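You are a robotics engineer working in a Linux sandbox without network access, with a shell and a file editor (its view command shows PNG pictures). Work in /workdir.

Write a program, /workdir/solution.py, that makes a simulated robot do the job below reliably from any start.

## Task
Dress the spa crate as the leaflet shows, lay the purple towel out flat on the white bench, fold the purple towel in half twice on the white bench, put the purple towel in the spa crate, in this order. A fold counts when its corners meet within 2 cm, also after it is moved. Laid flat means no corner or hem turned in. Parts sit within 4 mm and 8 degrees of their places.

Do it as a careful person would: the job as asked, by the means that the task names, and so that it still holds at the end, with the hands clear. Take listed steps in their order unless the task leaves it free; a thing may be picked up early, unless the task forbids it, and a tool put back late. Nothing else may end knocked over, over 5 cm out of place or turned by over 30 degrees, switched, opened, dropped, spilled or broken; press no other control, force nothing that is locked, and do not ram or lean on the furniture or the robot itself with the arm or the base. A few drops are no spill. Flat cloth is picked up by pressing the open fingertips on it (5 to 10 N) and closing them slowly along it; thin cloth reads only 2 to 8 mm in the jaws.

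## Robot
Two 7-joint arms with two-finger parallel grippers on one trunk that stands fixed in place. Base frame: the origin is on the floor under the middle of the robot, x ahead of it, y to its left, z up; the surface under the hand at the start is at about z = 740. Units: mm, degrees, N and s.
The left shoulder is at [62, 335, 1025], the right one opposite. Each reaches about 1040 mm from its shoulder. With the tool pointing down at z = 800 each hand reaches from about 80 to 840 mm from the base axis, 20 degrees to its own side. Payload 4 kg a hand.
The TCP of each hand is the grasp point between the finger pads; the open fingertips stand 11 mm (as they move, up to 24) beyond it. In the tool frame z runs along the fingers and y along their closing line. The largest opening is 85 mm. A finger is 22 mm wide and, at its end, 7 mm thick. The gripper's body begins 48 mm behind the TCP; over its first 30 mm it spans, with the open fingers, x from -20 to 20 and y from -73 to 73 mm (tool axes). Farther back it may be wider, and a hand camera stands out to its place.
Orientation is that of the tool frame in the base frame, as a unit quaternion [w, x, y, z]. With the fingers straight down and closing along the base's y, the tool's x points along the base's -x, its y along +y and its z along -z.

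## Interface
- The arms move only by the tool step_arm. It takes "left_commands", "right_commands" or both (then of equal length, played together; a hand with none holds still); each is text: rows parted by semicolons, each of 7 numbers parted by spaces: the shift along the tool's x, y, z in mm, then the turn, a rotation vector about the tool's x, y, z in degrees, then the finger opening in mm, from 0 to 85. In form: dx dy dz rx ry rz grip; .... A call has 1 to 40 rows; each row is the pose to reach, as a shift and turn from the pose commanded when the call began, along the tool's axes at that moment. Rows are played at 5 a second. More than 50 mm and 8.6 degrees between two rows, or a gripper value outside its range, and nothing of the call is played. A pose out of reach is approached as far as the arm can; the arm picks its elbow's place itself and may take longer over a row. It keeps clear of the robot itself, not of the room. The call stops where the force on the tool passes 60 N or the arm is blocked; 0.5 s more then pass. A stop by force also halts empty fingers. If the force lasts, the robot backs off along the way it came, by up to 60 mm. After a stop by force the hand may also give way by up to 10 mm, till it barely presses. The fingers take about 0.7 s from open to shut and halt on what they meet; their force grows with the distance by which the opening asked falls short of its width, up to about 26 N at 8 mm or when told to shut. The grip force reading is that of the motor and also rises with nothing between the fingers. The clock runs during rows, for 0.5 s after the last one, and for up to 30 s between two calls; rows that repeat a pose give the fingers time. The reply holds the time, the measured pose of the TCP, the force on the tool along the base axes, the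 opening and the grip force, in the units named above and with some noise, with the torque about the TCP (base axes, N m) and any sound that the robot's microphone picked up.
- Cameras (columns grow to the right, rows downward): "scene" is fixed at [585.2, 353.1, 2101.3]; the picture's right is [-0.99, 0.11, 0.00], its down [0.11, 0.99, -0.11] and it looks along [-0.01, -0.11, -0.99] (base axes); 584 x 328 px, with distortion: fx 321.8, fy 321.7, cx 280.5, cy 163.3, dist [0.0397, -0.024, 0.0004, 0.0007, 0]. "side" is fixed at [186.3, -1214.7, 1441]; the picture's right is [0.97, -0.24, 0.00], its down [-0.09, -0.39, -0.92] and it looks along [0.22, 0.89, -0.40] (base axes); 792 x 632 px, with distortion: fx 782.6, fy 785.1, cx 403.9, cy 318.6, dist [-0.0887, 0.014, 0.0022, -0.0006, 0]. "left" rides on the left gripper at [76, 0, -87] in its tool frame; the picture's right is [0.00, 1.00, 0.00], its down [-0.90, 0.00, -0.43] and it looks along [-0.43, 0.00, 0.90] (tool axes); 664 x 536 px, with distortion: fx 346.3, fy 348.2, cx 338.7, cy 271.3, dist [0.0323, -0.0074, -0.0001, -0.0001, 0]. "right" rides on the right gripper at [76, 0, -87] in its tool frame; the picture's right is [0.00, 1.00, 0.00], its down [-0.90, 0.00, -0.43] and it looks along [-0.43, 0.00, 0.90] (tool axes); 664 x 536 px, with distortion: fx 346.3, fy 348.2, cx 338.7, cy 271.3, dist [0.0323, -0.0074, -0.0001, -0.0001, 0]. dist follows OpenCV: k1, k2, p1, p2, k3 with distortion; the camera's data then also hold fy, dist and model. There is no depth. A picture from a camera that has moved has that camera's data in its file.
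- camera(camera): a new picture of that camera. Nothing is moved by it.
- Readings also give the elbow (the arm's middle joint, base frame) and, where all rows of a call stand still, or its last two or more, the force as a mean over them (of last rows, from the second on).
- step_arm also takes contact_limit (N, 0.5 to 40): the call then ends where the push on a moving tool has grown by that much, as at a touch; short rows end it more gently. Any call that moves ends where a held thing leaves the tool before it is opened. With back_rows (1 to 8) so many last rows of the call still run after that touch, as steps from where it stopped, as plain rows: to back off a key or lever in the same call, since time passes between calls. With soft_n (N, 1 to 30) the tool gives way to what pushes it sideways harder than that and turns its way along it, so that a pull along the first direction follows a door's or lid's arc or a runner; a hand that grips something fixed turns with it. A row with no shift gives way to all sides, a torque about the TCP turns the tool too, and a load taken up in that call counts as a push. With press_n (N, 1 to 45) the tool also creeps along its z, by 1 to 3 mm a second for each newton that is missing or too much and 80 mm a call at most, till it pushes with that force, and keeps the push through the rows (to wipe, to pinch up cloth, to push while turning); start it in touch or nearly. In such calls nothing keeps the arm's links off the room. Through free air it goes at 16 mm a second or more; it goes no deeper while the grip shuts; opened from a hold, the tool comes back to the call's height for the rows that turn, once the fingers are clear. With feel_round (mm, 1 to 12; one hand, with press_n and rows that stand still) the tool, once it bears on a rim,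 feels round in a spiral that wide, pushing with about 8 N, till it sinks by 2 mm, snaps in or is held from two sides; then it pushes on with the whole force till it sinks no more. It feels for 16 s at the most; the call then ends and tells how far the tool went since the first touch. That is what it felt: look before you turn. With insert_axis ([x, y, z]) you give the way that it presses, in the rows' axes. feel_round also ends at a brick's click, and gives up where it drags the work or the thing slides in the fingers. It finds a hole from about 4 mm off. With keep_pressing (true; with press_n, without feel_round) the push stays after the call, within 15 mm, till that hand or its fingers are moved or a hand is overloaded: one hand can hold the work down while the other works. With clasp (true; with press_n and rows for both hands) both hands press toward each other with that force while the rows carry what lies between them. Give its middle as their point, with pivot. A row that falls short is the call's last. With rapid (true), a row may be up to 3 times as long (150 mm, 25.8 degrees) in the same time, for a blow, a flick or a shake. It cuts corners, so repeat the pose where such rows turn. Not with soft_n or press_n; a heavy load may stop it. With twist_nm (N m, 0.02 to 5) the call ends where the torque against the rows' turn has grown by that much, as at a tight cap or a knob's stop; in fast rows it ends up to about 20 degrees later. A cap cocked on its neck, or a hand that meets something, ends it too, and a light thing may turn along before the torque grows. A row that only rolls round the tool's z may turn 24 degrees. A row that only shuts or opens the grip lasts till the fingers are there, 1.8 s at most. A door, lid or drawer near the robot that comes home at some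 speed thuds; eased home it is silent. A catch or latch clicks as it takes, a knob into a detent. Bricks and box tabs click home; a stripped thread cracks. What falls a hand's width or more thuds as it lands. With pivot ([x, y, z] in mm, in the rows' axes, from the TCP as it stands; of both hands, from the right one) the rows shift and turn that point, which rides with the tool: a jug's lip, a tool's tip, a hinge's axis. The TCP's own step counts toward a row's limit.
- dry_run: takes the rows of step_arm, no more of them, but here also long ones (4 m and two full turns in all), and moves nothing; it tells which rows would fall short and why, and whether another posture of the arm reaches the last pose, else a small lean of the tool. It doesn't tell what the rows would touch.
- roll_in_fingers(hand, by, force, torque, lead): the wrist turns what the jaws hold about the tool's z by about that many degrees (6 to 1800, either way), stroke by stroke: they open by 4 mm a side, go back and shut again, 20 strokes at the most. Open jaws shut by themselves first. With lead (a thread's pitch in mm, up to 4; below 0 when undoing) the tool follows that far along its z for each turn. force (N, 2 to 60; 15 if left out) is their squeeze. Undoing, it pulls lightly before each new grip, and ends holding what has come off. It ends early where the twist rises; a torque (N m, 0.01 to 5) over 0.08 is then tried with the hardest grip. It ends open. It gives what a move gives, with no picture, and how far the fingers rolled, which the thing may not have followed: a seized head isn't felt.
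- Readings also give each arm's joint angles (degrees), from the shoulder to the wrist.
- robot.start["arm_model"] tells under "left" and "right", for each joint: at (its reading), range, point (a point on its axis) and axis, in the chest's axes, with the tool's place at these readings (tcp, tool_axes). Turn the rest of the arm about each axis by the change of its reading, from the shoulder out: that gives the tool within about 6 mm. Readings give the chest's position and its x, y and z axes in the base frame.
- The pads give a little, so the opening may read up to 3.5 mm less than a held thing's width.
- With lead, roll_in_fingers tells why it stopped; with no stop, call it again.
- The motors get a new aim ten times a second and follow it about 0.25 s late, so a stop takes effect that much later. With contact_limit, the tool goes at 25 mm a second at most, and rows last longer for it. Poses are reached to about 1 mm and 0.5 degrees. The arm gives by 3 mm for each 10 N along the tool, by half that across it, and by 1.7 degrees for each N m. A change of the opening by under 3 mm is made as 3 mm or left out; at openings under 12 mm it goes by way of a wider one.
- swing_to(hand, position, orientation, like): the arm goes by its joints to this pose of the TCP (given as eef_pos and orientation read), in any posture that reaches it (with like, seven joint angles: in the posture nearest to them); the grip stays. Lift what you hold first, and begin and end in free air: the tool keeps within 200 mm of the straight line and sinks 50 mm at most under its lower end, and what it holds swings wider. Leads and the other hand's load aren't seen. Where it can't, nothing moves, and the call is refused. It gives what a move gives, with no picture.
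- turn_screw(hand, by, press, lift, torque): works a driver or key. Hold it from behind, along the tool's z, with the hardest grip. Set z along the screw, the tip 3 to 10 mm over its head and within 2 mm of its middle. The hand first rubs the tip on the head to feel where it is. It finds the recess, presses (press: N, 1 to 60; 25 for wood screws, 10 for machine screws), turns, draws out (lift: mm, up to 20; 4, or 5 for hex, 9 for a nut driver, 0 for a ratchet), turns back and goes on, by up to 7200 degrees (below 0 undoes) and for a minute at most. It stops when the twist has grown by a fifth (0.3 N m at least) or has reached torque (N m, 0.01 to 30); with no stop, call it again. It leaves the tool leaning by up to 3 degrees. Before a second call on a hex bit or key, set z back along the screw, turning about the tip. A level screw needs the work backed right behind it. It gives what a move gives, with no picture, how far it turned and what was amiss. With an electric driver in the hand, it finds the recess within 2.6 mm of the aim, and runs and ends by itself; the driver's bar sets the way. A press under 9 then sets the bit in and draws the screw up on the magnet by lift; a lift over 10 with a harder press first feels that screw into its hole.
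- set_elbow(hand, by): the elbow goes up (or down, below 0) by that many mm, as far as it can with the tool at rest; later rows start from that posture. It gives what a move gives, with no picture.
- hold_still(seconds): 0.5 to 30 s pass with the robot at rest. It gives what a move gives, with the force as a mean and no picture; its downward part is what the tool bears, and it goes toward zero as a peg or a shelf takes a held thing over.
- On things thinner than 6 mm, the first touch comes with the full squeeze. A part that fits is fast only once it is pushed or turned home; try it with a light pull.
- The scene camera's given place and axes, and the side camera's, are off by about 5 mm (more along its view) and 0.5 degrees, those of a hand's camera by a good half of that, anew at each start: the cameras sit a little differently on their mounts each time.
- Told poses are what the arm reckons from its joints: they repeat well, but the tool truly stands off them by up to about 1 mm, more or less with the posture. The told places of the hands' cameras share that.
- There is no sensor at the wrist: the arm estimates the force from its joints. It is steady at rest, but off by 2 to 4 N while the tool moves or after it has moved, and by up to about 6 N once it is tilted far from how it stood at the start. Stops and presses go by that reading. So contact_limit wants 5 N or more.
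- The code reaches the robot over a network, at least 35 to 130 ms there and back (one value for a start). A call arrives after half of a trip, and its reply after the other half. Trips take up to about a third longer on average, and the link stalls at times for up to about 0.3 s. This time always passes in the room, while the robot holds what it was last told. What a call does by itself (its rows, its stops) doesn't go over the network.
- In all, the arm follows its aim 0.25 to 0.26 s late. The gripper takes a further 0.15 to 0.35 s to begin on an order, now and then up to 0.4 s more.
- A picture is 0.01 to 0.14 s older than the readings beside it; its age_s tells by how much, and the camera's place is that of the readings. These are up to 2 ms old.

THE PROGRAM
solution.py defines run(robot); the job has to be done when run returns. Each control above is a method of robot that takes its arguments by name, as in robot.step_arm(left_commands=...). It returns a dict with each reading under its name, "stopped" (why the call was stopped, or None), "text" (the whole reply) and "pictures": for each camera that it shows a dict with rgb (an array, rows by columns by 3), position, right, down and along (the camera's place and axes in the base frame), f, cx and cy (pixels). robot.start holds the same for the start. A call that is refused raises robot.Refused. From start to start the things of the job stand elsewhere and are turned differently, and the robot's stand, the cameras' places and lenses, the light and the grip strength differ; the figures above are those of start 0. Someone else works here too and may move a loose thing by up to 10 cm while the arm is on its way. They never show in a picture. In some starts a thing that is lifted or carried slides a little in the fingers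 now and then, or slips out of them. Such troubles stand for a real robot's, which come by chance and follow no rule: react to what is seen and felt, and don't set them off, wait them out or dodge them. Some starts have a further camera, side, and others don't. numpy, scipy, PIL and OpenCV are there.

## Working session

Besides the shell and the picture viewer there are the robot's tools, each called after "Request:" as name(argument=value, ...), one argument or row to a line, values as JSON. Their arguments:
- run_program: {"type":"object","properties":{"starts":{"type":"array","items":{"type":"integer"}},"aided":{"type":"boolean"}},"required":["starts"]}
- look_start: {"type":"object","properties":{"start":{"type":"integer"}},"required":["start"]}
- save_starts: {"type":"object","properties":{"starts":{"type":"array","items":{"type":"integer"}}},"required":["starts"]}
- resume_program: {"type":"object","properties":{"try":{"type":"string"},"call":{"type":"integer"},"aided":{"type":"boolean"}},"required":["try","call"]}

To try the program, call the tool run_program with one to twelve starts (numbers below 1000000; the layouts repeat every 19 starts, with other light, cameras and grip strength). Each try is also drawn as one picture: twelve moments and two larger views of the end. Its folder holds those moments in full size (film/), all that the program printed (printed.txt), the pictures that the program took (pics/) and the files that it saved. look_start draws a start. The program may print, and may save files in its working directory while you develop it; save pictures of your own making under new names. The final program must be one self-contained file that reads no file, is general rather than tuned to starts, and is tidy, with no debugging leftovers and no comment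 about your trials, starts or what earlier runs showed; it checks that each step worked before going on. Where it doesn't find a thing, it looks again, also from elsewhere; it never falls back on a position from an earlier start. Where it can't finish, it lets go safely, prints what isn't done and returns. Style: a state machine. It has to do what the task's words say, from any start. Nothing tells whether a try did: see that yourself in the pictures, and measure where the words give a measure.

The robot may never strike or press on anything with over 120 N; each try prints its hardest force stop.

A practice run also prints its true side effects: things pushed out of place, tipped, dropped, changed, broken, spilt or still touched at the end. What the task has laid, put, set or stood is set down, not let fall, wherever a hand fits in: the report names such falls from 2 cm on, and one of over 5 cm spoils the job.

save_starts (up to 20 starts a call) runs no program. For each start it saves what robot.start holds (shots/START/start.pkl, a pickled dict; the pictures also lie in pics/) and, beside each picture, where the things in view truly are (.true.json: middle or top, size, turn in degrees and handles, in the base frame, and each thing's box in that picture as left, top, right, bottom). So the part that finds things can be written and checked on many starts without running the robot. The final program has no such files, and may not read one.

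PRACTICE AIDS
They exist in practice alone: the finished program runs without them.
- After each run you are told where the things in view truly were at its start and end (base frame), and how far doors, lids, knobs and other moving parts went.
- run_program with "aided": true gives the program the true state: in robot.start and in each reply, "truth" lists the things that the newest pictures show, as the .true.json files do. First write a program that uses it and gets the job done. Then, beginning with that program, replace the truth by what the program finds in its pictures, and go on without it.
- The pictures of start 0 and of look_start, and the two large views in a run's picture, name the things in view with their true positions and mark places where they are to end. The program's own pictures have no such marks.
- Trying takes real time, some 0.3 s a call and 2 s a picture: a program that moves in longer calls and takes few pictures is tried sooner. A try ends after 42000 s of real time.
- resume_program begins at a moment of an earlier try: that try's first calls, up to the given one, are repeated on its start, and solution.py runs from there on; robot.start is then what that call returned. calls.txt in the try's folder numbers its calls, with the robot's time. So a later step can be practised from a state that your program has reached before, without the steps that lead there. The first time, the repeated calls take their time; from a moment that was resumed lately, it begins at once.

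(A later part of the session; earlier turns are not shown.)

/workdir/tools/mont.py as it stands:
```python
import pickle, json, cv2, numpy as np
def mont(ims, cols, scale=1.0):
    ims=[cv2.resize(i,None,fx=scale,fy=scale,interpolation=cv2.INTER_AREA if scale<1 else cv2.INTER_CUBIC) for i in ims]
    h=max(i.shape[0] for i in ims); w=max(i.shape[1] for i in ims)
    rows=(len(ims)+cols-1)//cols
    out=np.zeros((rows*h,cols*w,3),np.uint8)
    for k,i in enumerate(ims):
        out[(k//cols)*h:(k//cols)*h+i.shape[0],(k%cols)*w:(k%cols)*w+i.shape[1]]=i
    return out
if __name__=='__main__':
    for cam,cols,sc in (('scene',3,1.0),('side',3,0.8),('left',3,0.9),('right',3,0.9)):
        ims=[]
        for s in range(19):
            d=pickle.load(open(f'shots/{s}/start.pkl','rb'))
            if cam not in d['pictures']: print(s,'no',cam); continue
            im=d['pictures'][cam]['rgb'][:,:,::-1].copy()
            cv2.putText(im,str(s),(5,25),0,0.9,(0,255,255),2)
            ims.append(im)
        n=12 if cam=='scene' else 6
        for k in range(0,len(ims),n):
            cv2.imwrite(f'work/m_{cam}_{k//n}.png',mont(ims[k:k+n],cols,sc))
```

```bash
cd /workdir && cat exp.py; for s in 214 216 224 226; do echo == $s; grep -E "PACK|NOOK|ACCEPTED|layers" runs/032_start$s/log.txt | cut -c1-220 | tail -9; done
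```

```text
_raise = Rig.raise_elbows
def raise_elbows(self, *hands):
    import sys
    who = sys._getframe(1).f_code.co_name
    if who == 'lay': log('    swivel', self.swivel('left'), self.swivel('right'), self.reading['left_elbow'])
    _raise(self, *hands)
    if who == 'lay' and abs(self.swivel('left')) > 20: log('    still', self.swivel('left'))
Rig.raise_elbows = raise_elbows
def run(robot):
    job = Job(Spy(robot)); rig = job.rig
    job.count = lambda *a: None; job.tries["folding the towel"] = 12
    def nook_log(word):
        c = KNOWN['spa crate']; C = Pose(at(c['centre'], 740), turn(UP, c['yaw'])) @ NOOK; k = C.inv().apply(tcorners()[LAYERS])
        log('  NOOK', word, 'max %.0f' % max(norm((a - b)[:2]) for a in k for b in k), *['%.0f,%.0f,%.0f' % tuple(v) for v in k], 'crate', c['centre'][:2], c['yaw'])
    see_nook = job.see_nook
    def logged():
        r = see_nook(); nook_log('seen'); return r
    job.see_nook = logged
    start = towel_only(job)
    def accepted():
        log('ACCEPTED'); job.outline = job.see_towel(); job.stowed = False
        return job.fetch if _time.time() - T0 < 3900 else None
    def begin():
        state = start(); job.check_job = accepted; return state
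    study = job.study
    def limited():
        state = study()
        return None if _time.time() - T0 > 3500 and state.__name__ in ('hang', 'spread') else state
    limited.__name__ = 'study'; job.study = limited
    over = job.start_over
    def start_over(): return over() if _time.time() - T0 < 3500 else None
    job.start_over = start_over
    drive(job, begin, 4700); log('END t=%.0f real=%.0f' % (job.rig.robot.t, _time.time() - T0), tw(), gaps())
== 214
    layers #161 f2 try0 TRUE +7,+4 +5,+6 -3,+4 max 10 z [ 3  8 14 21] undererr -5,-7 toperr -2,+3 proud +10,-1 true +10,+2
  see #165 a0.276 box [151. 218.] PACK 10  +4,+7 +6,+5 +4,-3 z [ 3.  8. 14. 21.]
    layers #182 f2 try0 TRUE +7,+6 +7,+9 +3,+2 max 11 z [ 8 12 21 27] undererr -0,+15 toperr +0,+1 proud +4,+3 true +4,+7
  NOOK seen max 11 -35,-22,8 -28,-15,12 -25,-15,21 -32,-19,27 crate [538.0, 99.0] -170.0
  see #190 a0.248 box [141. 209.] PACK 9  +6,+6 +7,+5 +7,-0 z [ 8. 11. 21. 28.]
    layers #194 f2 try0 TRUE +6,+6 +5,+7 -0,+7 max 9 z [ 8 11 21 28] undererr -13,-10 toperr -1,-2 proud +6,+2 true +6,+0
  NOOK seen max 9 -10,-8,8 -4,-2,11 -3,-3,21 -3,-8,28 crate [538.0, 99.0] -170.0
ACCEPTED
  see #198 a0.254 box [144. 211.] PACK 9  +6,+6 +7,+5 +7,-0 z [ 8. 11. 21. 28.]
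== 216
    layers #172 f2 try0 TRUE +2,-3 -8,+13 -11,+14 max 22 z [ 3  9  8 18] undererr -5,+0 toperr -1,+3 proud +12,-3 true +13,+0
  see #176 a0.272 box [153. 215.] PACK 22  -3,+2 +13,-7 +15,-10 z [ 3.  9.  8. 18.]
    layers #194 f2 try0 TRUE +12,-1 +12,+8 +8,+10 max 14 z [ 8  8 17 23] undererr +18,+17 toperr +0,-1 proud +4,-1 true +4,+0
  NOOK seen max 14 -31,-45,8 -32,-33,8 -23,-33,17 -21,-37,23 crate [532.0, 115.0] 174.0
  see #202 a0.252 box [155. 197.] PACK 12  -5,+9 +6,+10 +7,+9 z [ 8.  8. 13. 23.]
    layers #206 f2 try0 TRUE +10,-4 +10,+7 +8,+8 max 12 z [ 8  8 13 23] undererr -12,+1 toperr -3,+0 proud +4,+1 true +2,+0
  NOOK seen max 12 -15,-13,8 -19,-4,8 -8,-4,13 -7,-6,23 crate [532.0, 115.0] 174.0
ACCEPTED
  see #210 a0.258 box [154. 204.] PACK 12  -5,+9 +6,+11 +7,+9 z [ 8.  8. 13. 23.]
== 224
    layers #144 f2 try0 TRUE -1,+12 -9,+19 -17,+11 max 21 z [ 3  8 14 23] undererr -13,-2 toperr -1,-2 proud +14,+10 true +17,+8
  see #148 a0.272 box [153. 211.] PACK 21  +12,-0 +19,-8 +12,-16 z [ 3.  8. 14. 23.]
    layers #168 f2 try0 TRUE +23,+21 +17,+32 +16,+28 max 36 z [ 8  8  8 17] undererr +14,+17 toperr +2,+0 proud +5,+2 true +7,+4
  NOOK seen max 36 -53,-53,8 -32,-30,8 -22,-36,8 -26,-37,17 crate [540.0, 124.0] 170.0
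  see #176 a0.251 box [158. 196.] PACK 35  +10,+26 +23,+26 +24,+21 z [ 8.  8. 10. 17.]
    layers #180 f2 try0 TRUE +25,+14 +23,+26 +18,+26 max 35 z [ 8  8 10 17] undererr -12,+7 toperr +1,-1 proud +4,+2 true +7,+0
  NOOK seen max 35 -35,-28,8 -21,-3,8 -9,-5,10 -9,-10,17 crate [540.0, 124.0] 170.0
ACCEPTED
  see #184 a0.257 box [156. 203.] PACK 35  +10,+27 +23,+27 +23,+22 z [ 8.  8. 10. 17.]
== 226
    layers #169 f2 try0 TRUE +4,+0 +7,+2 -3,-2 max 11 z [ 3  9 15 21] undererr -1,-2 toperr -1,+1 proud +9,+3 true +10,+4
  see #173 a0.271 box [147. 218.] PACK 11  +0,+4 +2,+7 -2,-3 z [ 3.  9. 15. 21.]
    layers #190 f2 try0 TRUE -19,+3 -2,+5 -4,+0 max 19 z [16 27 40 51] undererr +7,+23 toperr -2,-3 proud +3,+3 true +4,+5
  NOOK seen max 19 -42,-23,16 -38,-42,27 -37,-25,40 -42,-27,51 crate [592.0, 72.0] 89.0
  see #198 a0.235 box [137. 215.] PACK 21  +1,-19 +6,+1 +7,-9 z [13. 23. 40. 52.]
    layers #203 f2 try0 TRUE -19,+0 +1,+6 -9,+6 max 21 z [13 23 40 52] undererr -4,-12 toperr +11,+2 proud +1,-2 true +10,+0
  NOOK seen max 21 -3,-12,13 -3,-31,23 3,-11,40 3,-21,52 crate [592.0, 72.0] 89.0
ACCEPTED
  see #207 a0.231 box [136. 215.] PACK 21  +1,-19 +6,+1 +7,-9 z [13. 23. 40. 52.]
```

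```bash
cd /workdir && cat src/x_dbg.py; cat tools/lk.py; ls runs/033_start318/pics | wc -l; ls runs/033_start318/pics | tail -5; head -5 runs/033_start318/calls.txt | cut -c1-200
```

```text
import time as _time, json as _json, traceback as _tb
_LOG = open('log.txt', 'a')
np.set_printoptions(suppress=True, linewidth=200, precision=1)
def log(*a, **k):
    print(*a, file=_LOG, flush=True)
T0 = _time.time()
KNOWN = {}; LOOKS = []; CALLS = [0]
NAMES = {'jar': 'bath salts jar', 'bottle': 'citrus lotion bottle', 'candle': 'red votive candle', 'soap': 'guest soap', 'bow': 'yellow clip bow'}
def body(t):
    x = heading(t['yaw']); a = np.radians(t['tilt'])
    z = np.cos(a) * UP + np.sin(a) * heading(t['yaw'] - 90)
    return Pose(t['centre'], np.stack([x, np.cross(z, x), z], -1))
class Spy:
    def __init__(self, robot):
        self._r = robot; self.start = robot.start; self.Refused = robot.Refused; self.learn(robot.start); self.t = 0
    def learn(self, r):
        for t in r.get('truth', []):
            if 'centre' in t: KNOWN[t['name']] = t
    def __getattr__(self, name):
        def call(**k):
            CALLS[0] += 1
            try: r = getattr(self._r, name)(**k)
            except self.Refused as e: log('    REFUSED', name, str(e)[:150]); raise
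            self.learn(r); self.t = r.get('time', self.t); text = r.get('text', '')
            flags = [w for w in ('out of reach', 'leant', 'left the tool', 'heard') if w in text]
            if (r.get('stopped') or flags) and name != 'set_elbow':
                hands = [h for h in HANDS if h + '_commands' in k or k.get('hand') == h]
                log('    #%d %s' % (CALLS[0], name), (r.get('stopped') or '').replace('stopped in ', '').replace('the force on the tool changed', 'touch')[:42], flags, [l for l in text.split('\n') if 'heard' in l or 'leant' in l][:1], *[(h[0], r[h + '_eef_pos'], r[h + '_force'], r[h + '_opening']) for h in hands])
            if 'left_elbow' in r and norm(np.array(r['left_elbow']) - (-221, 418, 1436)) < 240: log('    elbow #%d' % CALLS[0], r['left_elbow'], r['left_eef_pos'])
            if name == 'swing_to' and self.t > 14: log('    #%d' % CALLS[0], name, k.get('hand'))
            return r
        return call
_look = Rig.look
def look(self, camera):
    v = _look(self, camera); v.n = CALLS[0]
    m = self.mount.get(camera, Pose())
    LOOKS.append(dict(n=v.n, camera=camera, opening=v.opening, mount=[m.p.tolist(), m.R.tolist()], truth=dict(KNOWN)))
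    _json.dump(LOOKS, open('looks.json', 'w'))
    return v
Rig.look = look
def err(part, pose):
    t = KNOWN.get(NAMES[part.name])
    if not t or pose is None: return 'none' if pose is None else str(pose.p)
    B = body(t); return 'err %s dz %.0f dx %.0f' % (pose.p - B.p, angle_between(pose.R[:, 2], B.R[:, 2]), 0 if part.round else angle_between(pose.R[:, 0], B.R[:, 0]))
_follow = follow_part
def follow_part(part, view, pose, *a, **k):
    r = _follow(part, view, pose, *a, **k)
    log('    follow #%d' % view.n, part.name, 'from', err(part, pose), '->', err(part, r)); return r
_pose_part = pose_part
def pose_part(part, patches, s):
    r = _pose_part(part, patches, s); t = KNOWN.get(NAMES[part.name])
    bad = t and (norm(r[0].p - t['centre']) > 4 or angle_between(r[0].R[:, 2], body(t).R[:, 2]) > 8)
    if bad and r[1] < 1 and len(patches) > 1 or part is getattr(JOB[0], 'part', None): log('    pose', [p.view.n for p in patches], part.name, err(part, r[0]), '%.1f' % r[1], 'BAD' if bad else '')
    return r
_fit_crate = fit_crate
def fit_crate(views, crate, calibrate=False, covers=None):
    r = _fit_crate(views, crate, calibrate, covers); t = KNOWN.get('spa crate')
    if len(views) == 3 or (not calibrate and (r[2] < 0.75 * r[3] or r[2] < 70 or t and norm(r[0].p[:2] - t['centre'][:2]) > 2)):
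        log('    crate', [v.n for v in views], 'err', (r[0].p - t['centre'])[:2] if t else r[0].p, 'share %d/%d' % r[2:], *(['mount', r[1].p] if calibrate else []))
    return r
JOB = [None]
def drive(job, state, limit=520):
    JOB[0] = job
    try:
        while state and _time.time() - T0 < limit:
            extra = ''
            if state.__name__ == 'take':
                t = job.transfer; a = job.scene.loose[job.part] @ t.grasp
                extra = '%s merit %.0f seat %s lean %.0f open %.0f hold %s %s' % (t.hand, t.merit, t.to_seat, angle_between(a.R[:, 2], -UP), t.take_opening, t.grasp.p, '' if t.to_seat else t.goal.p)
            if state.__name__ not in ('choose_part', 'plan', 'study', 'let_down', 'hold_up', 'measure_fold'):
                log('%s #%d t=%.0f real=%.0f' % (state.__name__, CALLS[0], job.rig.robot.t, _time.time() - T0), getattr(getattr(job, 'part', None), 'name', ''), extra)
            try: state = state()
            except Lost:
                log('  LOST at', [l.strip().split(', ', 1)[1] for l in _tb.format_exc().splitlines() if 'File' in l][1:], [job.rig.opening(h) for h in HANDS]); state = job.let_down
    except Exception:
        log(''.join(_tb.format_exc().splitlines(True)[-6:]))
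def dress_report():
    c = KNOWN.get('spa crate')
    if not c: return
    C = Pose(at(c['centre'], 740), turn(UP, c['yaw']))
    for p in PARTS:
        t = KNOWN.get(NAMES[p.name])
        if t: d = (C @ p.seat()).inv() @ body(t); log('RESULT', p.name, d.p, 'tilt', t['tilt'], '' if p.round else 'yaw %.0f' % wrap(d.yaw, 360 if p is BOW else 180))

import os as _os
import re as _re
_m = _re.search(r'(\d+)_start(\d+)', _os.getcwd()); RUN, START = (int(_m.group(1)), int(_m.group(2))) if _m else (0, 1)
def tcorners():
    t = KNOWN.get('purple towel'); return np.array(t['own_corners']) if t else np.zeros((4, 3))
def tw():
    t = KNOWN.get('purple towel')
    return 'T %s open %.2f top %.0f' % (' '.join('%d,%d,%d' % (c[0], c[1], c[2] - 740) for c in t['own_corners']), t['lies_open'], t['top_z'] - 740) if t else ''
def gaps():
    k = tcorners(); return 'gaps ' + ' '.join('%d%d:%.0f' % (i, j, norm((k[i] - k[j])[:2])) for i, j in combinations(range(4), 2) if norm(k[i] - k[j]) < 90)
LAYERS = [0, 1, 2, 3]
def pack_frame(o):
    F = o.box[0]; q = F.inv().apply(tcorners()).mean(0)
    return F.R[:, 0] * np.sign(q[0]), F.R[:, 1] * (np.sign(q[1]) if abs(q[1]) > 40 else 1)
def offsets(o):
    k = tcorners()[LAYERS]; x, y = pack_frame(o); f = lambda d, s=1: '%+.0f,%+.0f' % (d @ x, s * d @ y)
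    if norm(k[0] - k[3]) > 200: return 'STRIP far %s near %s z %s' % (f(k[1] - k[0]), f(k[2] - k[3], -1), k[:, 2] - 740)
    return 'PACK %.0f  %s z %s' % (max(norm((a - b)[:2]) for a in k for b in k), ' '.join(f(c - k[0]) for c in k[1:]), k[:, 2] - 740)
def which(p):
    k = tcorners(); d = norm((k - p)[:, :2] if p[2] < 760 else k - p); return 'c%d@%.0f' % (d.argmin(), d.min())
_see = TowelHands.see_towel
def see_towel(self):
    o = _see(self); pair, d = o.long_edge()
    if not self.folds and o.is_flat(): LAYERS[:] = [norm(tcorners() - o.corners()[i].place).argmin() for i in (3, 1, 0, 2)]
    log('  see #%d a%.3f box %s' % (CALLS[0], o.area / LONG / SHORT, o.box[1].round()), *([offsets(o)] if self.folds else ['doubt %.1f' % d, [which(t.place) for t in pair or ()], tw()]))
    return o
TowelHands.see_towel = see_towel
_pinch = TowelHands.pinch
def pinch(self, pinches, **k):
    text = ['%s %s %s lean %.0f/%.0f m%.0f' % (h[0], p.spot[:2].round(), which(p.spot), p.lean, p.roll, p.merit) for h, p in pinches.items()]
    try: _pinch(self, pinches, **k)
    finally: log('  pinch #%d' % CALLS[0], text, [self.rig.opening(h) for h in pinches])
TowelHands.pinch = pinch
_mis = Outline.mismatch
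def mismatch(self, view, place):
    m = _mis(self, view, place)
    if m > 0.1: log('    mismatch #%d %.2f' % (view.n, m))
    return m
Outline.mismatch = mismatch
_lowest = lowest_point
def lowest_point(views, top):
    r = _lowest(views, top); k = tcorners(); k = k[k[:, 2].argmin()]; log('    lowest #%d' % CALLS[0], k, 'err', None if r is None else (r - k).round()); return r
_release = TowelHands.release
def release(self, ways, *a, **k):
    log('  release #%d' % CALLS[0], [(h[0], self.held_point(h).round(), self.rig.opening(h), self.rig.force(h).round()) for h in ways]); _release(self, ways, *a, **k)
TowelHands.release = release
_plan_lay = plan_lay
def plan_lay(*a):
    f = _plan_lay(*a); log('  lay at', f.p[:2], '%.0f' % f.yaw); return f
def towel_only(job):
    def start():
        job.survey(); sc = job.scene
        job.towel_place, sc.towel, sc.loose = sc.towel.pose.p, None, {}
        sc.seated = {p: p.seat() for p in PARTS}; job.check_job = None
        return job.study
    return start


def near_ids(job, m):
    k = tcorners()[LAYERS]
    return k if job.folds == 2 else k[[0, 1]] if norm(k[0] - m.under) < norm(k[3] - m.under) else k[[3, 2]]
def f2(v): return '%+.0f,%+.0f' % tuple(v)
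_layers = Folder.see_layers
def see_layers(self, m, floor=0):
    r = _layers(self, m, floor); k = near_ids(self, m); low = (k[:self.folds] @ m.outs.T).max(0)
    log('    layers #%d f%d try%d' % (CALLS[0], self.folds, m.tries), 'TRUE', *[f2(m.outs @ (c - k[0])) for c in k[1:]], 'max %.0f' % max(norm((a - b)[:2]) for a in k for b in k), 'z', (k[:, 2] - 740).astype(int), 'undererr', f2(m.outs @ m.under - low),
        *(['NONE'] if r is None else ['toperr', f2(m.outs @ (m.top - k[-1])), 'proud', f2(r), 'true', f2((k @ m.outs.T).max(0) - m.outs @ k[-1])]))
    return r
Folder.see_layers = see_layers
_under = Folder.see_under
def see_under(self, hand, m, z, within):
    r = _under(self, hand, m, z, within); k = tcorners(); k = k[(k[:, 2] < 762) & (norm((k - m.under)[:, :2]) < 60)]
    log('    under #%d' % CALLS[0], hand[0], r, *[f2(m.outs @ (m.under - c)) for c in k]); return r
Folder.see_under = see_under
_sb = Dresser.see_bow_in_hand
def see_bow_in_hand(self, view):
    a = view.tool @ self.in_hand; _sb(self, view); log('    inhand #%d' % view.n, err(BOW, a), '->', err(BOW, view.tool @ self.in_hand))
Dresser.see_bow_in_hand = see_bow_in_hand
#!/usr/bin/env python3
"""lk.py cols scale run:n,n,n ..."""
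exec(open('/workdir/tools/common.py').read())
ims=[]
for a in sys.argv[3:]:
    run,ns=a.split(':')
    for n in ns.split(','):
        v=look(run,int(n)); ims.append(label(bgr(v),run.split('start')[1]+' #'+n))
cv2.imwrite('/workdir/work/a.png',mont(ims,int(sys.argv[1]),float(sys.argv[2])))
330
651_right.png
653_right.json
653_right.png
657_right.json
657_right.png
1 1.0 s step_arm
2 6.1 s step_arm
3 7.4 s swing_to
4 8.7 s swing_to
5 8.7 s camera
```

```bash
cd /workdir && cat src/e_towel.py
```

```text
# ---------------------------------------------------------------- the towel as it shows

LONG, SHORT = 418.0, 273.0
DIAGONAL = np.hypot(LONG, SHORT)
CLOTH_Z = BENCH_Z + 3
BITE, INSET = 37.0, 24.0


@dataclass
class Tip:
    """A corner of an outline: its place, the ways in which the outline leaves it, and how much of its point is missing."""
    place: np.ndarray
    arms: np.ndarray
    blunt: float

    @property
    def angle(self):
        return angle_between(*self.arms)

    @property
    def inward(self):
        return unit(self.arms.sum(0))

    @property
    def flaw(self):
        """Below 1 for the clean right angle of a corner that lies flat."""
        return max(abs(self.angle - 90) / 20, self.blunt / 7)

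    def arm(self, way):
        return self.arms[np.argmax(self.arms @ way)]


class Outline:
    """What all the views agree on of the towel's outline at a height."""

    def __init__(self, views, z=CLOTH_Z):
        self.views, self.area, self.tips, self.whole = views, 0.0, [], False
        coarse = Grid((150, -450), (1000, 820), 5.0)
        mask, _ = self.draw(coarse, views, z)
        if mask.sum() < 20:
            return
        grid = Grid(coarse.xy[mask].min(0) - 20, coarse.xy[mask].max(0) + 20, 1.0)
        mask, seen = self.draw(grid, views, z)
        self.grid, self.depth = grid, ndimage.distance_transform_edt(mask) - ndimage.distance_transform_edt(~mask)
        rim = max(cv2.findContours(mask.astype(np.uint8), cv2.RETR_EXTERNAL, cv2.CHAIN_APPROX_NONE)[0], key=len)[:, 0, ::-1]
        length = np.cumsum(norm(rim - np.roll(rim, 1, 0)))
        marks = np.arange(0.0, length[-1])
        cut = np.interp(marks, length, ndimage.binary_dilation(~seen, iterations=4)[tuple(rim.T)]) > 0
        rim = grid.place(np.stack([np.interp(marks, length, column) for column in rim.T], -1))
        self.rim = np.column_stack([rim, np.full(len(rim), BENCH_Z)])
        self.area, self.middle, self.whole = float(mask.sum()), at(grid.xy[mask].mean(0), BENCH_Z), cut.mean() < 0.004
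        self.seen_rim, self.unseen = self.rim[~cut], self.middle if self.whole else self.rim[cut].mean(0)
        ahead, behind = (np.roll(self.rim, k, 0) - self.rim for k in (-28, 28))
        angle = angle_between(ahead, behind)
        angle[sample(mask, grid.index(self.rim + (ahead + behind) / 4)[:, ::-1]) < 0.5] = 180
        sharpest = (angle < 135) & (angle == ndimage.minimum_filter1d(angle, 45, mode="wrap"))
        sharpest &= ~ndimage.maximum_filter1d(cut, 50, mode="wrap")
        self.tips = [self.tip_at(k) for k in np.flatnonzero(sharpest & ~np.roll(sharpest, 1))]

    @staticmethod
    def draw(grid, views, z):
        shown = np.array([grid.draw(view, ~view.hidden, z) > 0.9 for view in views])
        purple = np.array([grid.draw(view, view.mask("purple"), z) > 0.5 for view in views])
        return largest(ndimage.binary_opening((purple | ~shown).all(0) & shown.any(0))), shown.any(0)

    def tip_at(self, index):
        middles, arms = [], []
        for side in (1, -1):
            points = self.rim[(index + side * np.arange(7, 40)) % len(self.rim)]
            way = np.linalg.svd(points - points.mean(0))[2][0]
            middles.append(points.mean(0))
            arms.append(way * np.sign(way @ (points[-1] - points[0])))
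        along = np.linalg.lstsq(np.array([arms[0], -arms[1]]).T, middles[1] - middles[0], rcond=None)[0][0]
        point = middles[0] + along * arms[0]
        blunt = norm(self.rim - point).min()
        return Tip(point if blunt < 4 else self.rim[index], np.array(arms), blunt)

    def mismatch(self, view, place):
        """The share of the surroundings of a place in which a later view shows otherwise."""
        grid = Grid(place[:2] - 45, place[:2] + 45, 2.0)
        depth = sample(self.depth, self.grid.index(grid.xy)[..., ::-1], -20)
        clear = (grid.draw(view, ~view.hidden, CLOTH_Z) > 0.9) & ((depth > 6) | (depth < -14))
        wrong = (grid.draw(view, view.mask("purple"), CLOTH_Z) > 0.5) != (depth > 0)
        return max(wrong[part].sum() / (part.sum() + 30) for part in (clear & (depth > 0), clear & (depth < 0)))

    def tip_near(self, place, within):
        tip = min(self.tips, key=lambda tip: norm((tip.place - place)[:2]), default=None)
        return tip if tip and norm((tip.place - place)[:2]) < within else None

    def square_corner(self, near, outs, within):
        """Where the two edges meet that face in the two ways `outs`, also if layers make the corner stepped; or None."""
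        local = (self.seen_rim - near) @ np.transpose(outs) if self.area else np.zeros((0, 2))
        local = local[np.abs(local).max(1) < within + 40]
        if len(local) < 40:
            return None
        back = local[local.sum(1).argmax()] - local
        edges = [local[(np.abs(back[:, 1 - k] - 22) < 14) & (back[:, k] < 7), k] for k in (0, 1)]
        if min(map(len, edges)) < 8:
            return None
        shift = np.array([np.percentile(edge, 65) for edge in edges])
        return at(near + shift @ outs, BENCH_Z) if norm(shift) < within else None

    @cached_property
    def box(self):
        """The smallest box round it: its frame, with y along the longer side and x away from the robot, and its size."""
        middle, size, angle = cv2.minAreaRect(self.rim[:, :2].astype(np.float32))
        return Pose(at(middle, BENCH_Z), turn(UP, wrap(angle + 90 * (size[0] > size[1]), 180))), np.sort(size)

    def corners(self):
        """The tips in the box's corners: near right, near left, far right, far left; None if one is missing."""
        frame, size = self.box
        tips = [self.tip_near(frame.apply(at(np.multiply(way, size) / 2, 0)), 60) for way in product((-1, 1), (-1, 1))]
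        return tips if all(tips) else None

    def corner(self, ways):
        """The corner that lies in those ways (-1 or 1 each) along the box's x and y."""
        tip, outs = self.corners()[(ways[0] > 0) * 2 + (ways[1] > 0)], self.box[0].R.T[:2] * np.array(ways)[:, None]
        square = self.square_corner(tip.place, outs, 40)
        return tip.place if square is None else square

    def is_flat(self):
        """Whether the whole towel shows, with four clean corners."""
        tips = self.corners()
        if not tips or self.area < 0.975 * LONG * SHORT or max(tip.flaw for tip in tips) > 1:
            return False
        sides = [(0, 1, LONG), (2, 3, LONG), (0, 2, SHORT), (1, 3, SHORT)]
        return all(norm(tips[i].place - tips[j].place) > 0.96 * length for i, j, length in sides)

    def is_folded(self, folds):
        """Whether it has the shape of the towel after so many folds."""
        size = self.box[1]
        return bool(self.corners()) and size[0] < 175 and (390 < size[1] < 450 if folds == 1 else 180 < size[1] < 260)

    def hem_hidden(self, start, end):
        """The share of the way between two tips along which no edge can be followed in the pictures."""
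        way = unit(end - start)
        along, across = np.arange(25.0, norm(end - start) - 25, 2.5), np.arange(-44.0, 45)
        points = start + along[:, None, None] * way + across[:, None] * np.cross(UP, way) + 6 * UP
        strips = [sample(view.tones["light"], view.project(points)) for view in self.views]
        steps = np.max([np.abs(ndimage.gaussian_filter(strip, (1.5, 1), order=(0, 1))) for strip in strips], axis=0)
        missed = ends = np.where(np.abs(across) < 16, 0, np.inf)
        for row in steps:
            missed = ndimage.minimum_filter1d(missed, 3) + (row < 0.025)
        return (missed + ends).min() / len(steps)

    def long_edge(self):
        """The two tips most likely to be the ends of a long hem that lies on top, and the doubt about them (below 2: little)."""
        best = (None, np.inf)
        for pair in combinations(self.tips, 2):
            way = pair[1].place - pair[0].place
            if not LONG - 70 < norm(way) < LONG + 30:
                continue
            ends = sorted(min(max(tip.flaw, angle_between(tip.arm(side * way), side * way) / 20), 2.2 + (tip.angle > 100))
                          for tip, side in zip(pair, (1, -1)))
            doubt = ends[0] + 0.4 * ends[1] + max(norm(way) - LONG - 6, (LONG - norm(way)) / 2.5, 0) / 12
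            doubt += 6 * max(self.hem_hidden(pair[0].place, pair[1].place) - 0.05, 0)
            best = min(best, (pair, doubt), key=lambda option: option[1])
        return best


def layer_corners(view, near, outs, top_z, low_z):
    """From above a corner of folded cloth: where the top layer ends, and where all layers do; or None.

    The top layer is the even area within the first sharp step in brightness."""
    steps = np.arange(-85.0, 55)
    pixels = view.project(at(near, top_z) + steps[:, None, None] * outs[0] + steps[:, None] * outs[1])
    light = sample(np.log(view.rgb.sum(-1) + 12.0), pixels)
    cloth = largest(ndimage.binary_opening(sample(view.mask("purple") & ~view.hidden, pixels) > 0.5))
    if cloth.sum() < 1500:
        return None
    slope = np.hypot(ndimage.gaussian_filter(light, (1, 1.6), (1, 0)), ndimage.gaussian_filter(light, (1.6, 1), (0, 1)))
    even = ndimage.binary_opening(cloth & (slope < max(0.03, 4 * np.median(slope[cloth]))), np.ones((5, 5)))
    top, every = np.argwhere(largest(even)), np.argwhere(cloth)
    if len(top) < 1000:
        return None
    tip = np.percentile(top[top.sum(1) > top.sum(1).max() - 9], 90, axis=0) + 2
    outer = np.array([every[every[:, 1 - k] > tip[1 - k] - 25, k].max() for k in (0, 1)])
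    if outer.max() > len(steps) - 3:
        return None
    tip, outer = (at(near, top_z) + (place + steps[0]) @ outs for place in (tip, outer))
    return at(tip, BENCH_Z), at(view.on_plane(view.project(outer), low_z), BENCH_Z)


def hanging_tips(view, under):
    """The lines of sight to the points that hang down from a towel held over a place."""
    mask = largest(ndimage.binary_opening(view.mask("purple")))
    if mask.sum() < 300:
        return []
    rim = max(cv2.findContours(mask.astype(np.uint8), cv2.RETR_EXTERNAL, cv2.CHAIN_APPROX_NONE)[0], key=len)[:, 0]
    lines, facing = view.rays(rim), unit(at(under - view.pose.p, 0))
    slope = ndimage.gaussian_filter1d(lines[:, 2] / np.maximum(lines @ facing, 0.05), 2, mode="wrap")
    tips = (slope == ndimage.minimum_filter1d(slope, 41, mode="wrap")) & (sample(ndimage.binary_dilation(view.hidden, iterations=2), rim) < 0.5)
    return lines[tips]


def lowest_point(views, under):
    """The lowest point of a hanging towel on which two views agree, or None."""
    eyes, points = [view.pose.p for view in views], []
    for lines in product(*[hanging_tips(view, under) for view in views]):
        across = [np.eye(3) - np.outer(line, line) for line in lines]
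        point = np.linalg.lstsq(sum(across), sum(part @ eye for part, eye in zip(across, eyes)), rcond=None)[0]
        miss = 2 * norm(across[0] @ (point - eyes[0]))
        if miss < 15 and norm((point - under)[:2]) < 140 and under[2] - DIAGONAL - 25 < point[2] < under[2] - SHORT + 30:
            points.append((point[2] + 2 * miss, point))
    return min(points, key=lambda option: option[0], default=(0, None))[1]


# ---------------------------------------------------------------- handling cloth

def finger_pose(point, axes, opening=0.0):
    """The tool's pose with the middle of the fingertips over the point and their lowest edge at its height."""
    drop = 11 * np.abs(axes[..., 2, 0]) + (opening / 2 + 5) * np.abs(axes[..., 2, 1])
    return Pose(point + drop[..., None] * UP - tip_reach(opening) * axes[..., 2], axes)


def cloth_axes(side, lean, swing):
    """As tool_axes; then the fingertips are swung along a level vector, by its length in degrees."""
    return from_rotvec(np.cross(swing, UP)) @ tool_axes(side, lean)


def comfort(arm, tools, opening, solids):
    """Zero for poses that the arm reaches with ease and with room to spare, else less."""
    room = clearance(tools, opening, solids)
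    return 2 * np.minimum(arm.ease(tools) - 16, 0) + 1.5 * np.minimum(room - 14, 0) + 10 * np.minimum(room - 4, 0)


def carry_pose(arm, solids, point, side, swing=0 * UP, opening=0.0, like=None):
    """The pose that holds cloth at a point, leaning no more than reach and room ask for, and its merit."""
    lean, roll = np.array(list(product(np.arange(-30.0, 66, 5), np.arange(-30.0, 31, 5)))).T
    axes = cloth_axes(side, lean, swing + roll[:, None] * heading(side + 90))
    tools = finger_pose(point, axes)
    merit = comfort(arm, tools, opening, solids) - 0.12 * np.abs(lean) - 0.2 * np.abs(roll)
    if like:
        merit -= 0.1 * angle_between(axes[..., 2], like.R[:, 2])
    return tools[merit.argmax()], merit.max()


@dataclass
class Pinch:
    """One finger presses on the spot; the other comes in along the bench and turns the cloth's edge up against it.

    On a stack of layers the hand rolls as it shuts, up to `roll`, so that the pressing finger stays at the height `rest`."""
    spot: np.ndarray
    outward: np.ndarray
    opening: float
    side: float
    rest: float
    roll: float
    lean: float = 0.0
    merit: float = 0.0

    def tool(self, opening):
        roll = min(np.arcsin(min(self.rest / (opening + 5), 1)), np.radians(self.roll))
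        axes = cloth_axes(self.side, self.lean, -np.degrees(roll) * self.outward)
        return finger_pose(self.spot + self.outward * np.cos(roll) * opening / 2, axes, opening)


PINCH_LEANS = np.arange(-25.0, 51, 5)


def plan_pinch(arm, solids, spot, outward, opening, rest=0.0, turns=(0,), later=()):
    """The best pinch, given the places (point, outward way) to which it will be carried."""
    options = []
    for twist, flank in product(turns, (90, -90)):
        way = turn(UP, twist) @ outward
        side = bearing(way) + flank
        carried = sum(carry_pose(arm, solids, point, bearing(onward) + flank)[1] for point, onward in later)
        for roll in (28, 22, 16) if rest else (0,):
            pinch = Pinch(spot, way, opening, side, rest, roll, PINCH_LEANS)
            wide = pinch.tool(opening)
            stages = (wide, opening), (wide.moved(75 * UP), opening), (pinch.tool(14), 14)
            merit = np.min([comfort(arm, tools, width, solids) for tools, width in stages], axis=0)
            wrist = arm.solve(wide)[0][:, 6]
            merit += 0.5 * carried - 0.25 * np.abs(PINCH_LEANS) - 0.3 * abs(twist) - 0.02 * np.abs(wrist) - 0.3 * (28 - roll) * bool(rest)
            for _, onward in later:
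                merit -= np.maximum(np.abs(wrist - arm.sign[6] * wrap(bearing(onward) - bearing(way))) - 155, 0)
            options.append(replace(pinch, lean=PINCH_LEANS[merit.argmax()], merit=merit.max()))
    return max(options, key=lambda pinch: pinch.merit)


@dataclass
class Meeting:
    """Corners that are to meet: the ways out of them, across and along the upper hem; the lower corner; the upper one's aim from it.

    `leeway` is the miss that will do, `height` where the fingers get the upper layer alone,
    and `flap` how far beyond them its corner comes to lie."""
    outs: np.ndarray
    under: np.ndarray
    aim: tuple = (0, 0)
    leeway: tuple = (10, 9)
    top: np.ndarray = None
    miss: np.ndarray = None
    tries: int = 0
    height: float = 8.5
    flap: tuple = (30, 20)
    relaid: bool = False


def lay_path(depth):
    """How far behind their last place and how high the hands pass as they trail a hanging cloth out on the bench."""
    return np.array([(depth + 95, depth + 25), (depth + 25, depth - 15), (depth - 35, depth - 50), (45, 32), (0, 4)])


def plan_lay(arms, scene, corners):
    """Where to lay a cloth down, so that it lies free and the hands get at its corners.

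    Gives a frame with its y along the held line, toward the left hand, and its x into the cloth.
    The corners are given in that frame: near right, far right, far left, near left."""
    depth, along = np.vstack([np.linspace(a, b, 5)[:-1] for a, b in zip(corners, np.roll(corners, -1, 0))]).T
    path, things = lay_path(depth.max()), scene.things()
    shape = np.vstack([np.stack([back + np.maximum(depth - height, 0), along, np.maximum(height - depth, 0)], -1)
                       for back, height in (path[1], *np.linspace(path[2], path[3], 4), path[4])])
    x, y, yaw = np.array(list(product(np.arange(235.0, 520, 14), np.arange(430.0, 660, 7), np.arange(-63.0, 31, 7)))).T
    frames = Pose(np.stack([x, y, np.full(len(x), BENCH_Z)], -1), turn(UP, yaw))
    lying = frames.apply(shape[shape[:, 2] < 10])
    margin = np.minimum(lying[..., 0] - 220, 780 - lying[..., 1]).min(1)
    frames, margin = frames[margin > 0], margin[margin > 0]
    hands = frames.apply([(path[0, 0], side * along.max(), path[0, 1] + up) for side in (-1, 1) for up in (0, 100)])
    room = np.min([np.minimum(solid.distance(frames.apply(shape)).min(1) - 12, solid.distance(hands).min(1) - 60)
                   for solid in things], axis=0)
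    reach = norm((hands[:, 0] - arms["right"].shoulder)[:, :2])
    merit = sum(np.minimum(3 * gap, 0.3 * np.minimum(gap, 40) + 25) for gap in (room, margin))
    close = norm((frames.apply([(-30, along.max() - 25, 0)])[:, 0] - arms["left"].shoulder)[:, :2])
    merit -= 0.15 * np.maximum(reach - 900, 0) + 0.25 * np.abs(frames.yaw) + 0.3 * np.maximum(390 - close, 0)
    best = np.argsort(-merit)[:300]
    frames, merit = frames[best], merit[best]
    for hand, corner, flanks in (("right", corners[0], [90]), ("right", corners[1], [90]), ("left", corners[3], [90, -90])):
        spots = frames.apply([at(corner + 30 * unit(corners.mean(0) - corner), 0)])
        tools = [finger_pose(spots, tool_axes(frames.yaw[:, None] + flank, PINCH_LEANS), 38) for flank in flanks]
        merit += np.max([comfort(arms[hand], tool, 38, [*SURROUNDINGS, *things]) - 0.25 * np.abs(PINCH_LEANS) for tool in tools], axis=(0, 2))
    return frames[merit.argmax()]
```

```bash
cd /workdir && cat tools/common.py; ls runs/033_start318/pics/*.png | xargs -n1 basename | tr '\n' ' '; echo; cat runs/033_start318/pics/657_right.json | head -c 600; echo; tail -150 runs/033_start318/calls.txt | awk '{printf "%s:%s:%s ", $1,$2,$4}'
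```

```text
import pickle, json, glob, sys, os, time
sys.path.insert(0,'/workdir/tools')
from mont import mont
for _f in sorted(glob.glob('/workdir/src/[a-w]_*.py')):
    exec(compile(open(_f).read(), _f, 'exec'))
def load(png,opening=85.,mount=Pose()):
    d=json.load(open(png[:-4]+'.json')); d['rgb']=cv2.imread(png)[...,::-1]
    v=View(d,mount,None,opening); v.name=png
    if png[:-4].endswith(('left','right')):
        a=np.radians(25.5); Rc=np.array([[0,1,0],[-np.cos(a),0,-np.sin(a)],[-np.sin(a),0,np.cos(a)]]).T
        v.tool=v.told@Pose([76,0,-87],Rc).inv()
    return v
def truth(s):
    T={}
    for f in glob.glob(f'/workdir/shots/{s%19}/pics/*.true.json')+glob.glob(f'/workdir/shots/{s%19+19}/pics/*.true.json'):
        for th in json.load(open(f))['things']: T.setdefault(th['name']+('_top' if 'top' in th else ''),th)
    return T
def body(t):
    x = heading(t['yaw']); a = np.radians(t['tilt'])
    z = np.cos(a) * UP + np.sin(a) * heading(t['yaw'] - 90)
    return Pose(t['centre'], np.stack([x, np.cross(z, x), z], -1))
def flat(t): return Pose(at(t['centre'],740),turn(UP,t['yaw']))
def bgr(v): return v.rgb[...,::-1].copy()
np.set_printoptions(suppress=True,linewidth=170,precision=2)

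if os.path.exists('/workdir/work/a.png'): os.remove('/workdir/work/a.png')

def looks(run):
    d=glob.glob(f'/workdir/runs/{run}')[0]; L=json.load(open(d+'/looks.json'))
    F=[f for f in sorted(glob.glob(d+'/pics/*.png'),key=lambda f:int(os.path.basename(f).split('_')[0])) if not os.path.basename(f).startswith('000')][-len(L):]
    return {l['n']:(l,f) for l,f in zip(L,F)}
_LK={}
def look(run,n):
    if run not in _LK: _LK[run]=looks(run)
    l,f=_LK[run][n]; v=load(f,l['opening'],Pose(*l['mount'])); v.truth=l['truth']; v.n=n; v.camera=l['camera']; return v
def label(im,text):
    cv2.putText(im,text,(5,22),0,0.7,(0,255,255),2); return im
000_left.png 000_right.png 000_scene.png 000_side.png 006_scene.png 007_left.png 008_right.png 010_left.png 013_left.png 016_left.png 020_right.png 022_right.png 025_right.png 028_right.png 031_right.png 034_right.png 037_right.png 040_right.png 049_right.png 051_right.png 064_right.png 066_right.png 068_right.png 071_right.png 075_left.png 084_left.png 086_left.png 097_left.png 099_left.png 104_right.png 106_right.png 109_right.png 116_right.png 118_right.png 128_right.png 130_right.png 133_right.png 136_right.png 140_left.png 147_left.png 149_left.png 159_left.png 161_left.png 165_right.png 167_right.png 169_right.png 177_right.png 179_right.png 183_right.png 191_right.png 193_right.png 197_left.png 199_left.png 201_left.png 209_right.png 212_right.png 226_left.png 228_left.png 230_left.png 233_right.png 250_left.png 253_left.png 255_left.png 258_right.png 273_left.png 275_left.png 277_left.png 279_right.png 284_left.png 285_right.png 293_left.png 295_left.png 300_left.png 305_left.png 307_left.png 309_left.png 311_left.png 313_left.png 319_left.png 325_left.png 327_left.png 329_left.png 331_left.png 333_left.png 343_left.png 345_left.png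 347_left.png 357_right.png 360_right.png 374_left.png 376_left.png 378_left.png 380_right.png 396_left.png 398_left.png 400_left.png 402_right.png 418_left.png 420_left.png 422_left.png 424_right.png 440_left.png 442_left.png 444_left.png 446_right.png 452_left.png 453_right.png 460_left.png 462_left.png 466_left.png 472_left.png 475_left.png 477_left.png 484_left.png 486_left.png 488_left.png 490_left.png 495_left.png 501_left.png 503_left.png 505_left.png 507_left.png 509_left.png 515_left.png 520_left.png 522_left.png 529_left.png 531_left.png 533_left.png 535_left.png 537_left.png 539_left.png 542_left.png 544_left.png 546_left.png 548_left.png 550_left.png 554_right.png 556_right.png 558_right.png 560_right.png 568_right.png 570_right.png 572_right.png 576_right.png 584_right.png 586_right.png 588_right.png 591_right.png 601_right.png 603_right.png 605_right.png 608_right.png 616_right.png 618_right.png 620_right.png 623_right.png 633_right.png 635_right.png 637_right.png 640_right.png 649_right.png 651_right.png 653_right.png 657_right.png 
{"position": [383.8, -143.1, 1003.3], "right": [-0.6387, 0.6197, 0.456], "down": [0.6957, 0.2121, 0.6864], "along": [0.3287, 0.7556, -0.5665], "f": 346.3, "cx": 338.7, "cy": 271.3, "fy": 348.2, "dist": [0.0323, -0.0074, -0.0001, -0.0001, 0], "model": "radial", "age_s": 0.031}
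452:1001.4:camera 453:1005.4:step_arm 454:1005.5:camera 455:1013.1:step_arm 456:1013.2:camera 457:1015.4:step_arm 458:1019.1:step_arm 459:1020.1:step_arm 460:1024.1:step_arm 461:1028.1:step_arm 462:1028.1:camera 463:1034.5:step_arm 464:1037.5:step_arm 465:1040.2:step_arm 466:1042.0:step_arm 467:1042.0:camera 468:1044.6:step_arm 469:1044.7:camera 470:1048.6:step_arm 471:1049.8:step_arm 472:1054.2:step_arm 473:1055.8:step_arm 474:1058.3:step_arm 475:1058.3:camera 476:1060.9:step_arm 477:1061.0:camera 478:1062.8:step_arm 479:1062.9:camera 480:1064.9:step_arm 481:1065.0:camera 482:1066.8:step_arm 483:1066.9:camera 484:1071.3:step_arm 485:1071.3:camera 486:1080.2:step_arm 487:1081.6:step_arm 488:1081.7:camera 489:1090.4:step_arm 490:1090.5:camera 491:1093.3:step_arm 492:1093.4:camera 493:1095.9:step_arm 494:1096.0:camera 495:1099.8:step_arm 496:1099.9:camera 497:1106.6:step_arm 498:1109.2:step_arm 499:1109.2:camera 500:1116.1:step_arm 501:1116.2:camera 502:1118.6:step_arm 503:1118.7:camera 504:1127.9:step_arm 505:1127.9:camera 506:1133.9:step_arm 507:1137.3:step_arm 508:1138.7:step_arm 509:1142.7:step_arm 510:1144.1:step_arm 511:1148.3:step_arm 512:1150.9:step_arm 513:1151.0:camera 514:1155.0:step_arm 515:1155.1:camera 516:1157.0:step_arm 517:1157.1:camera 518:1166.4:step_arm 519:1167.8:step_arm 520:1167.9:camera 521:1174.0:step_arm 522:1178.0:step_arm 523:1179.3:step_arm 524:1183.3:step_arm 525:1185.4:step_arm 526:1188.7:step_arm 527:1191.4:step_arm 528:1191.5:camera 529:1195.4:step_arm 530:1195.5:camera 531:1197.3:step_arm 532:1197.3:camera 533:1206.5:step_arm 534:1207.9:step_arm 535:1208.0:camera 536:1211.2:set_elbow 537:1216.2:step_arm 538:1219.4:step_arm 539:1220.7:step_arm 540:1224.7:step_arm 541:1226.0:step_arm 542:1230.1:step_arm 543:1232.8:step_arm 544:1232.8:camera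 545:1236.8:step_arm 546:1236.9:camera 547:1238.5:step_arm 548:1238.6:camera 549:1247.8:step_arm 550:1249.2:step_arm 551:1249.3:camera 552:1255.4:step_arm 553:1259.4:step_arm 554:1260.8:step_arm 555:1264.8:step_arm 556:1267.0:step_arm 557:1270.3:step_arm 558:1272.9:step_arm 559:1273.0:camera 560:1277.0:step_arm 561:1277.0:camera 562:1278.8:step_arm 563:1278.8:camera 564:1288.3:step_arm 565:1289.6:step_arm 566:1289.7:camera 567:1292.1:set_elbow 568:1297.3:step_arm 569:1301.3:step_arm 570:1302.7:step_arm 571:1306.6:step_arm 572:1308.8:step_arm 573:1312.8:step_arm 574:1315.6:step_arm 575:1315.6:camera 576:1319.7:step_arm 577:1319.7:camera 578:1321.6:step_arm 579:1321.6:camera 580:1330.9:step_arm 581:1332.3:step_arm 582:1332.4:camera 583:1335.0:set_elbow 584:1340.1:step_arm 585:1344.1:step_arm 586:1345.4:step_arm 587:1349.4:step_arm 588:1350.8:step_arm 589:1354.1:step_arm 590:1356.8:step_arm 591:1356.9:camera 592:1360.8:step_arm 593:1360.9:camera 594:1362.6:step_arm 595:1362.7:camera 596:1371.9:step_arm 597:1373.4:step_arm 598:1373.5:camera 599:1377.0:step_arm 600:1379.0:step_arm 601:1384.1:step_arm 
```

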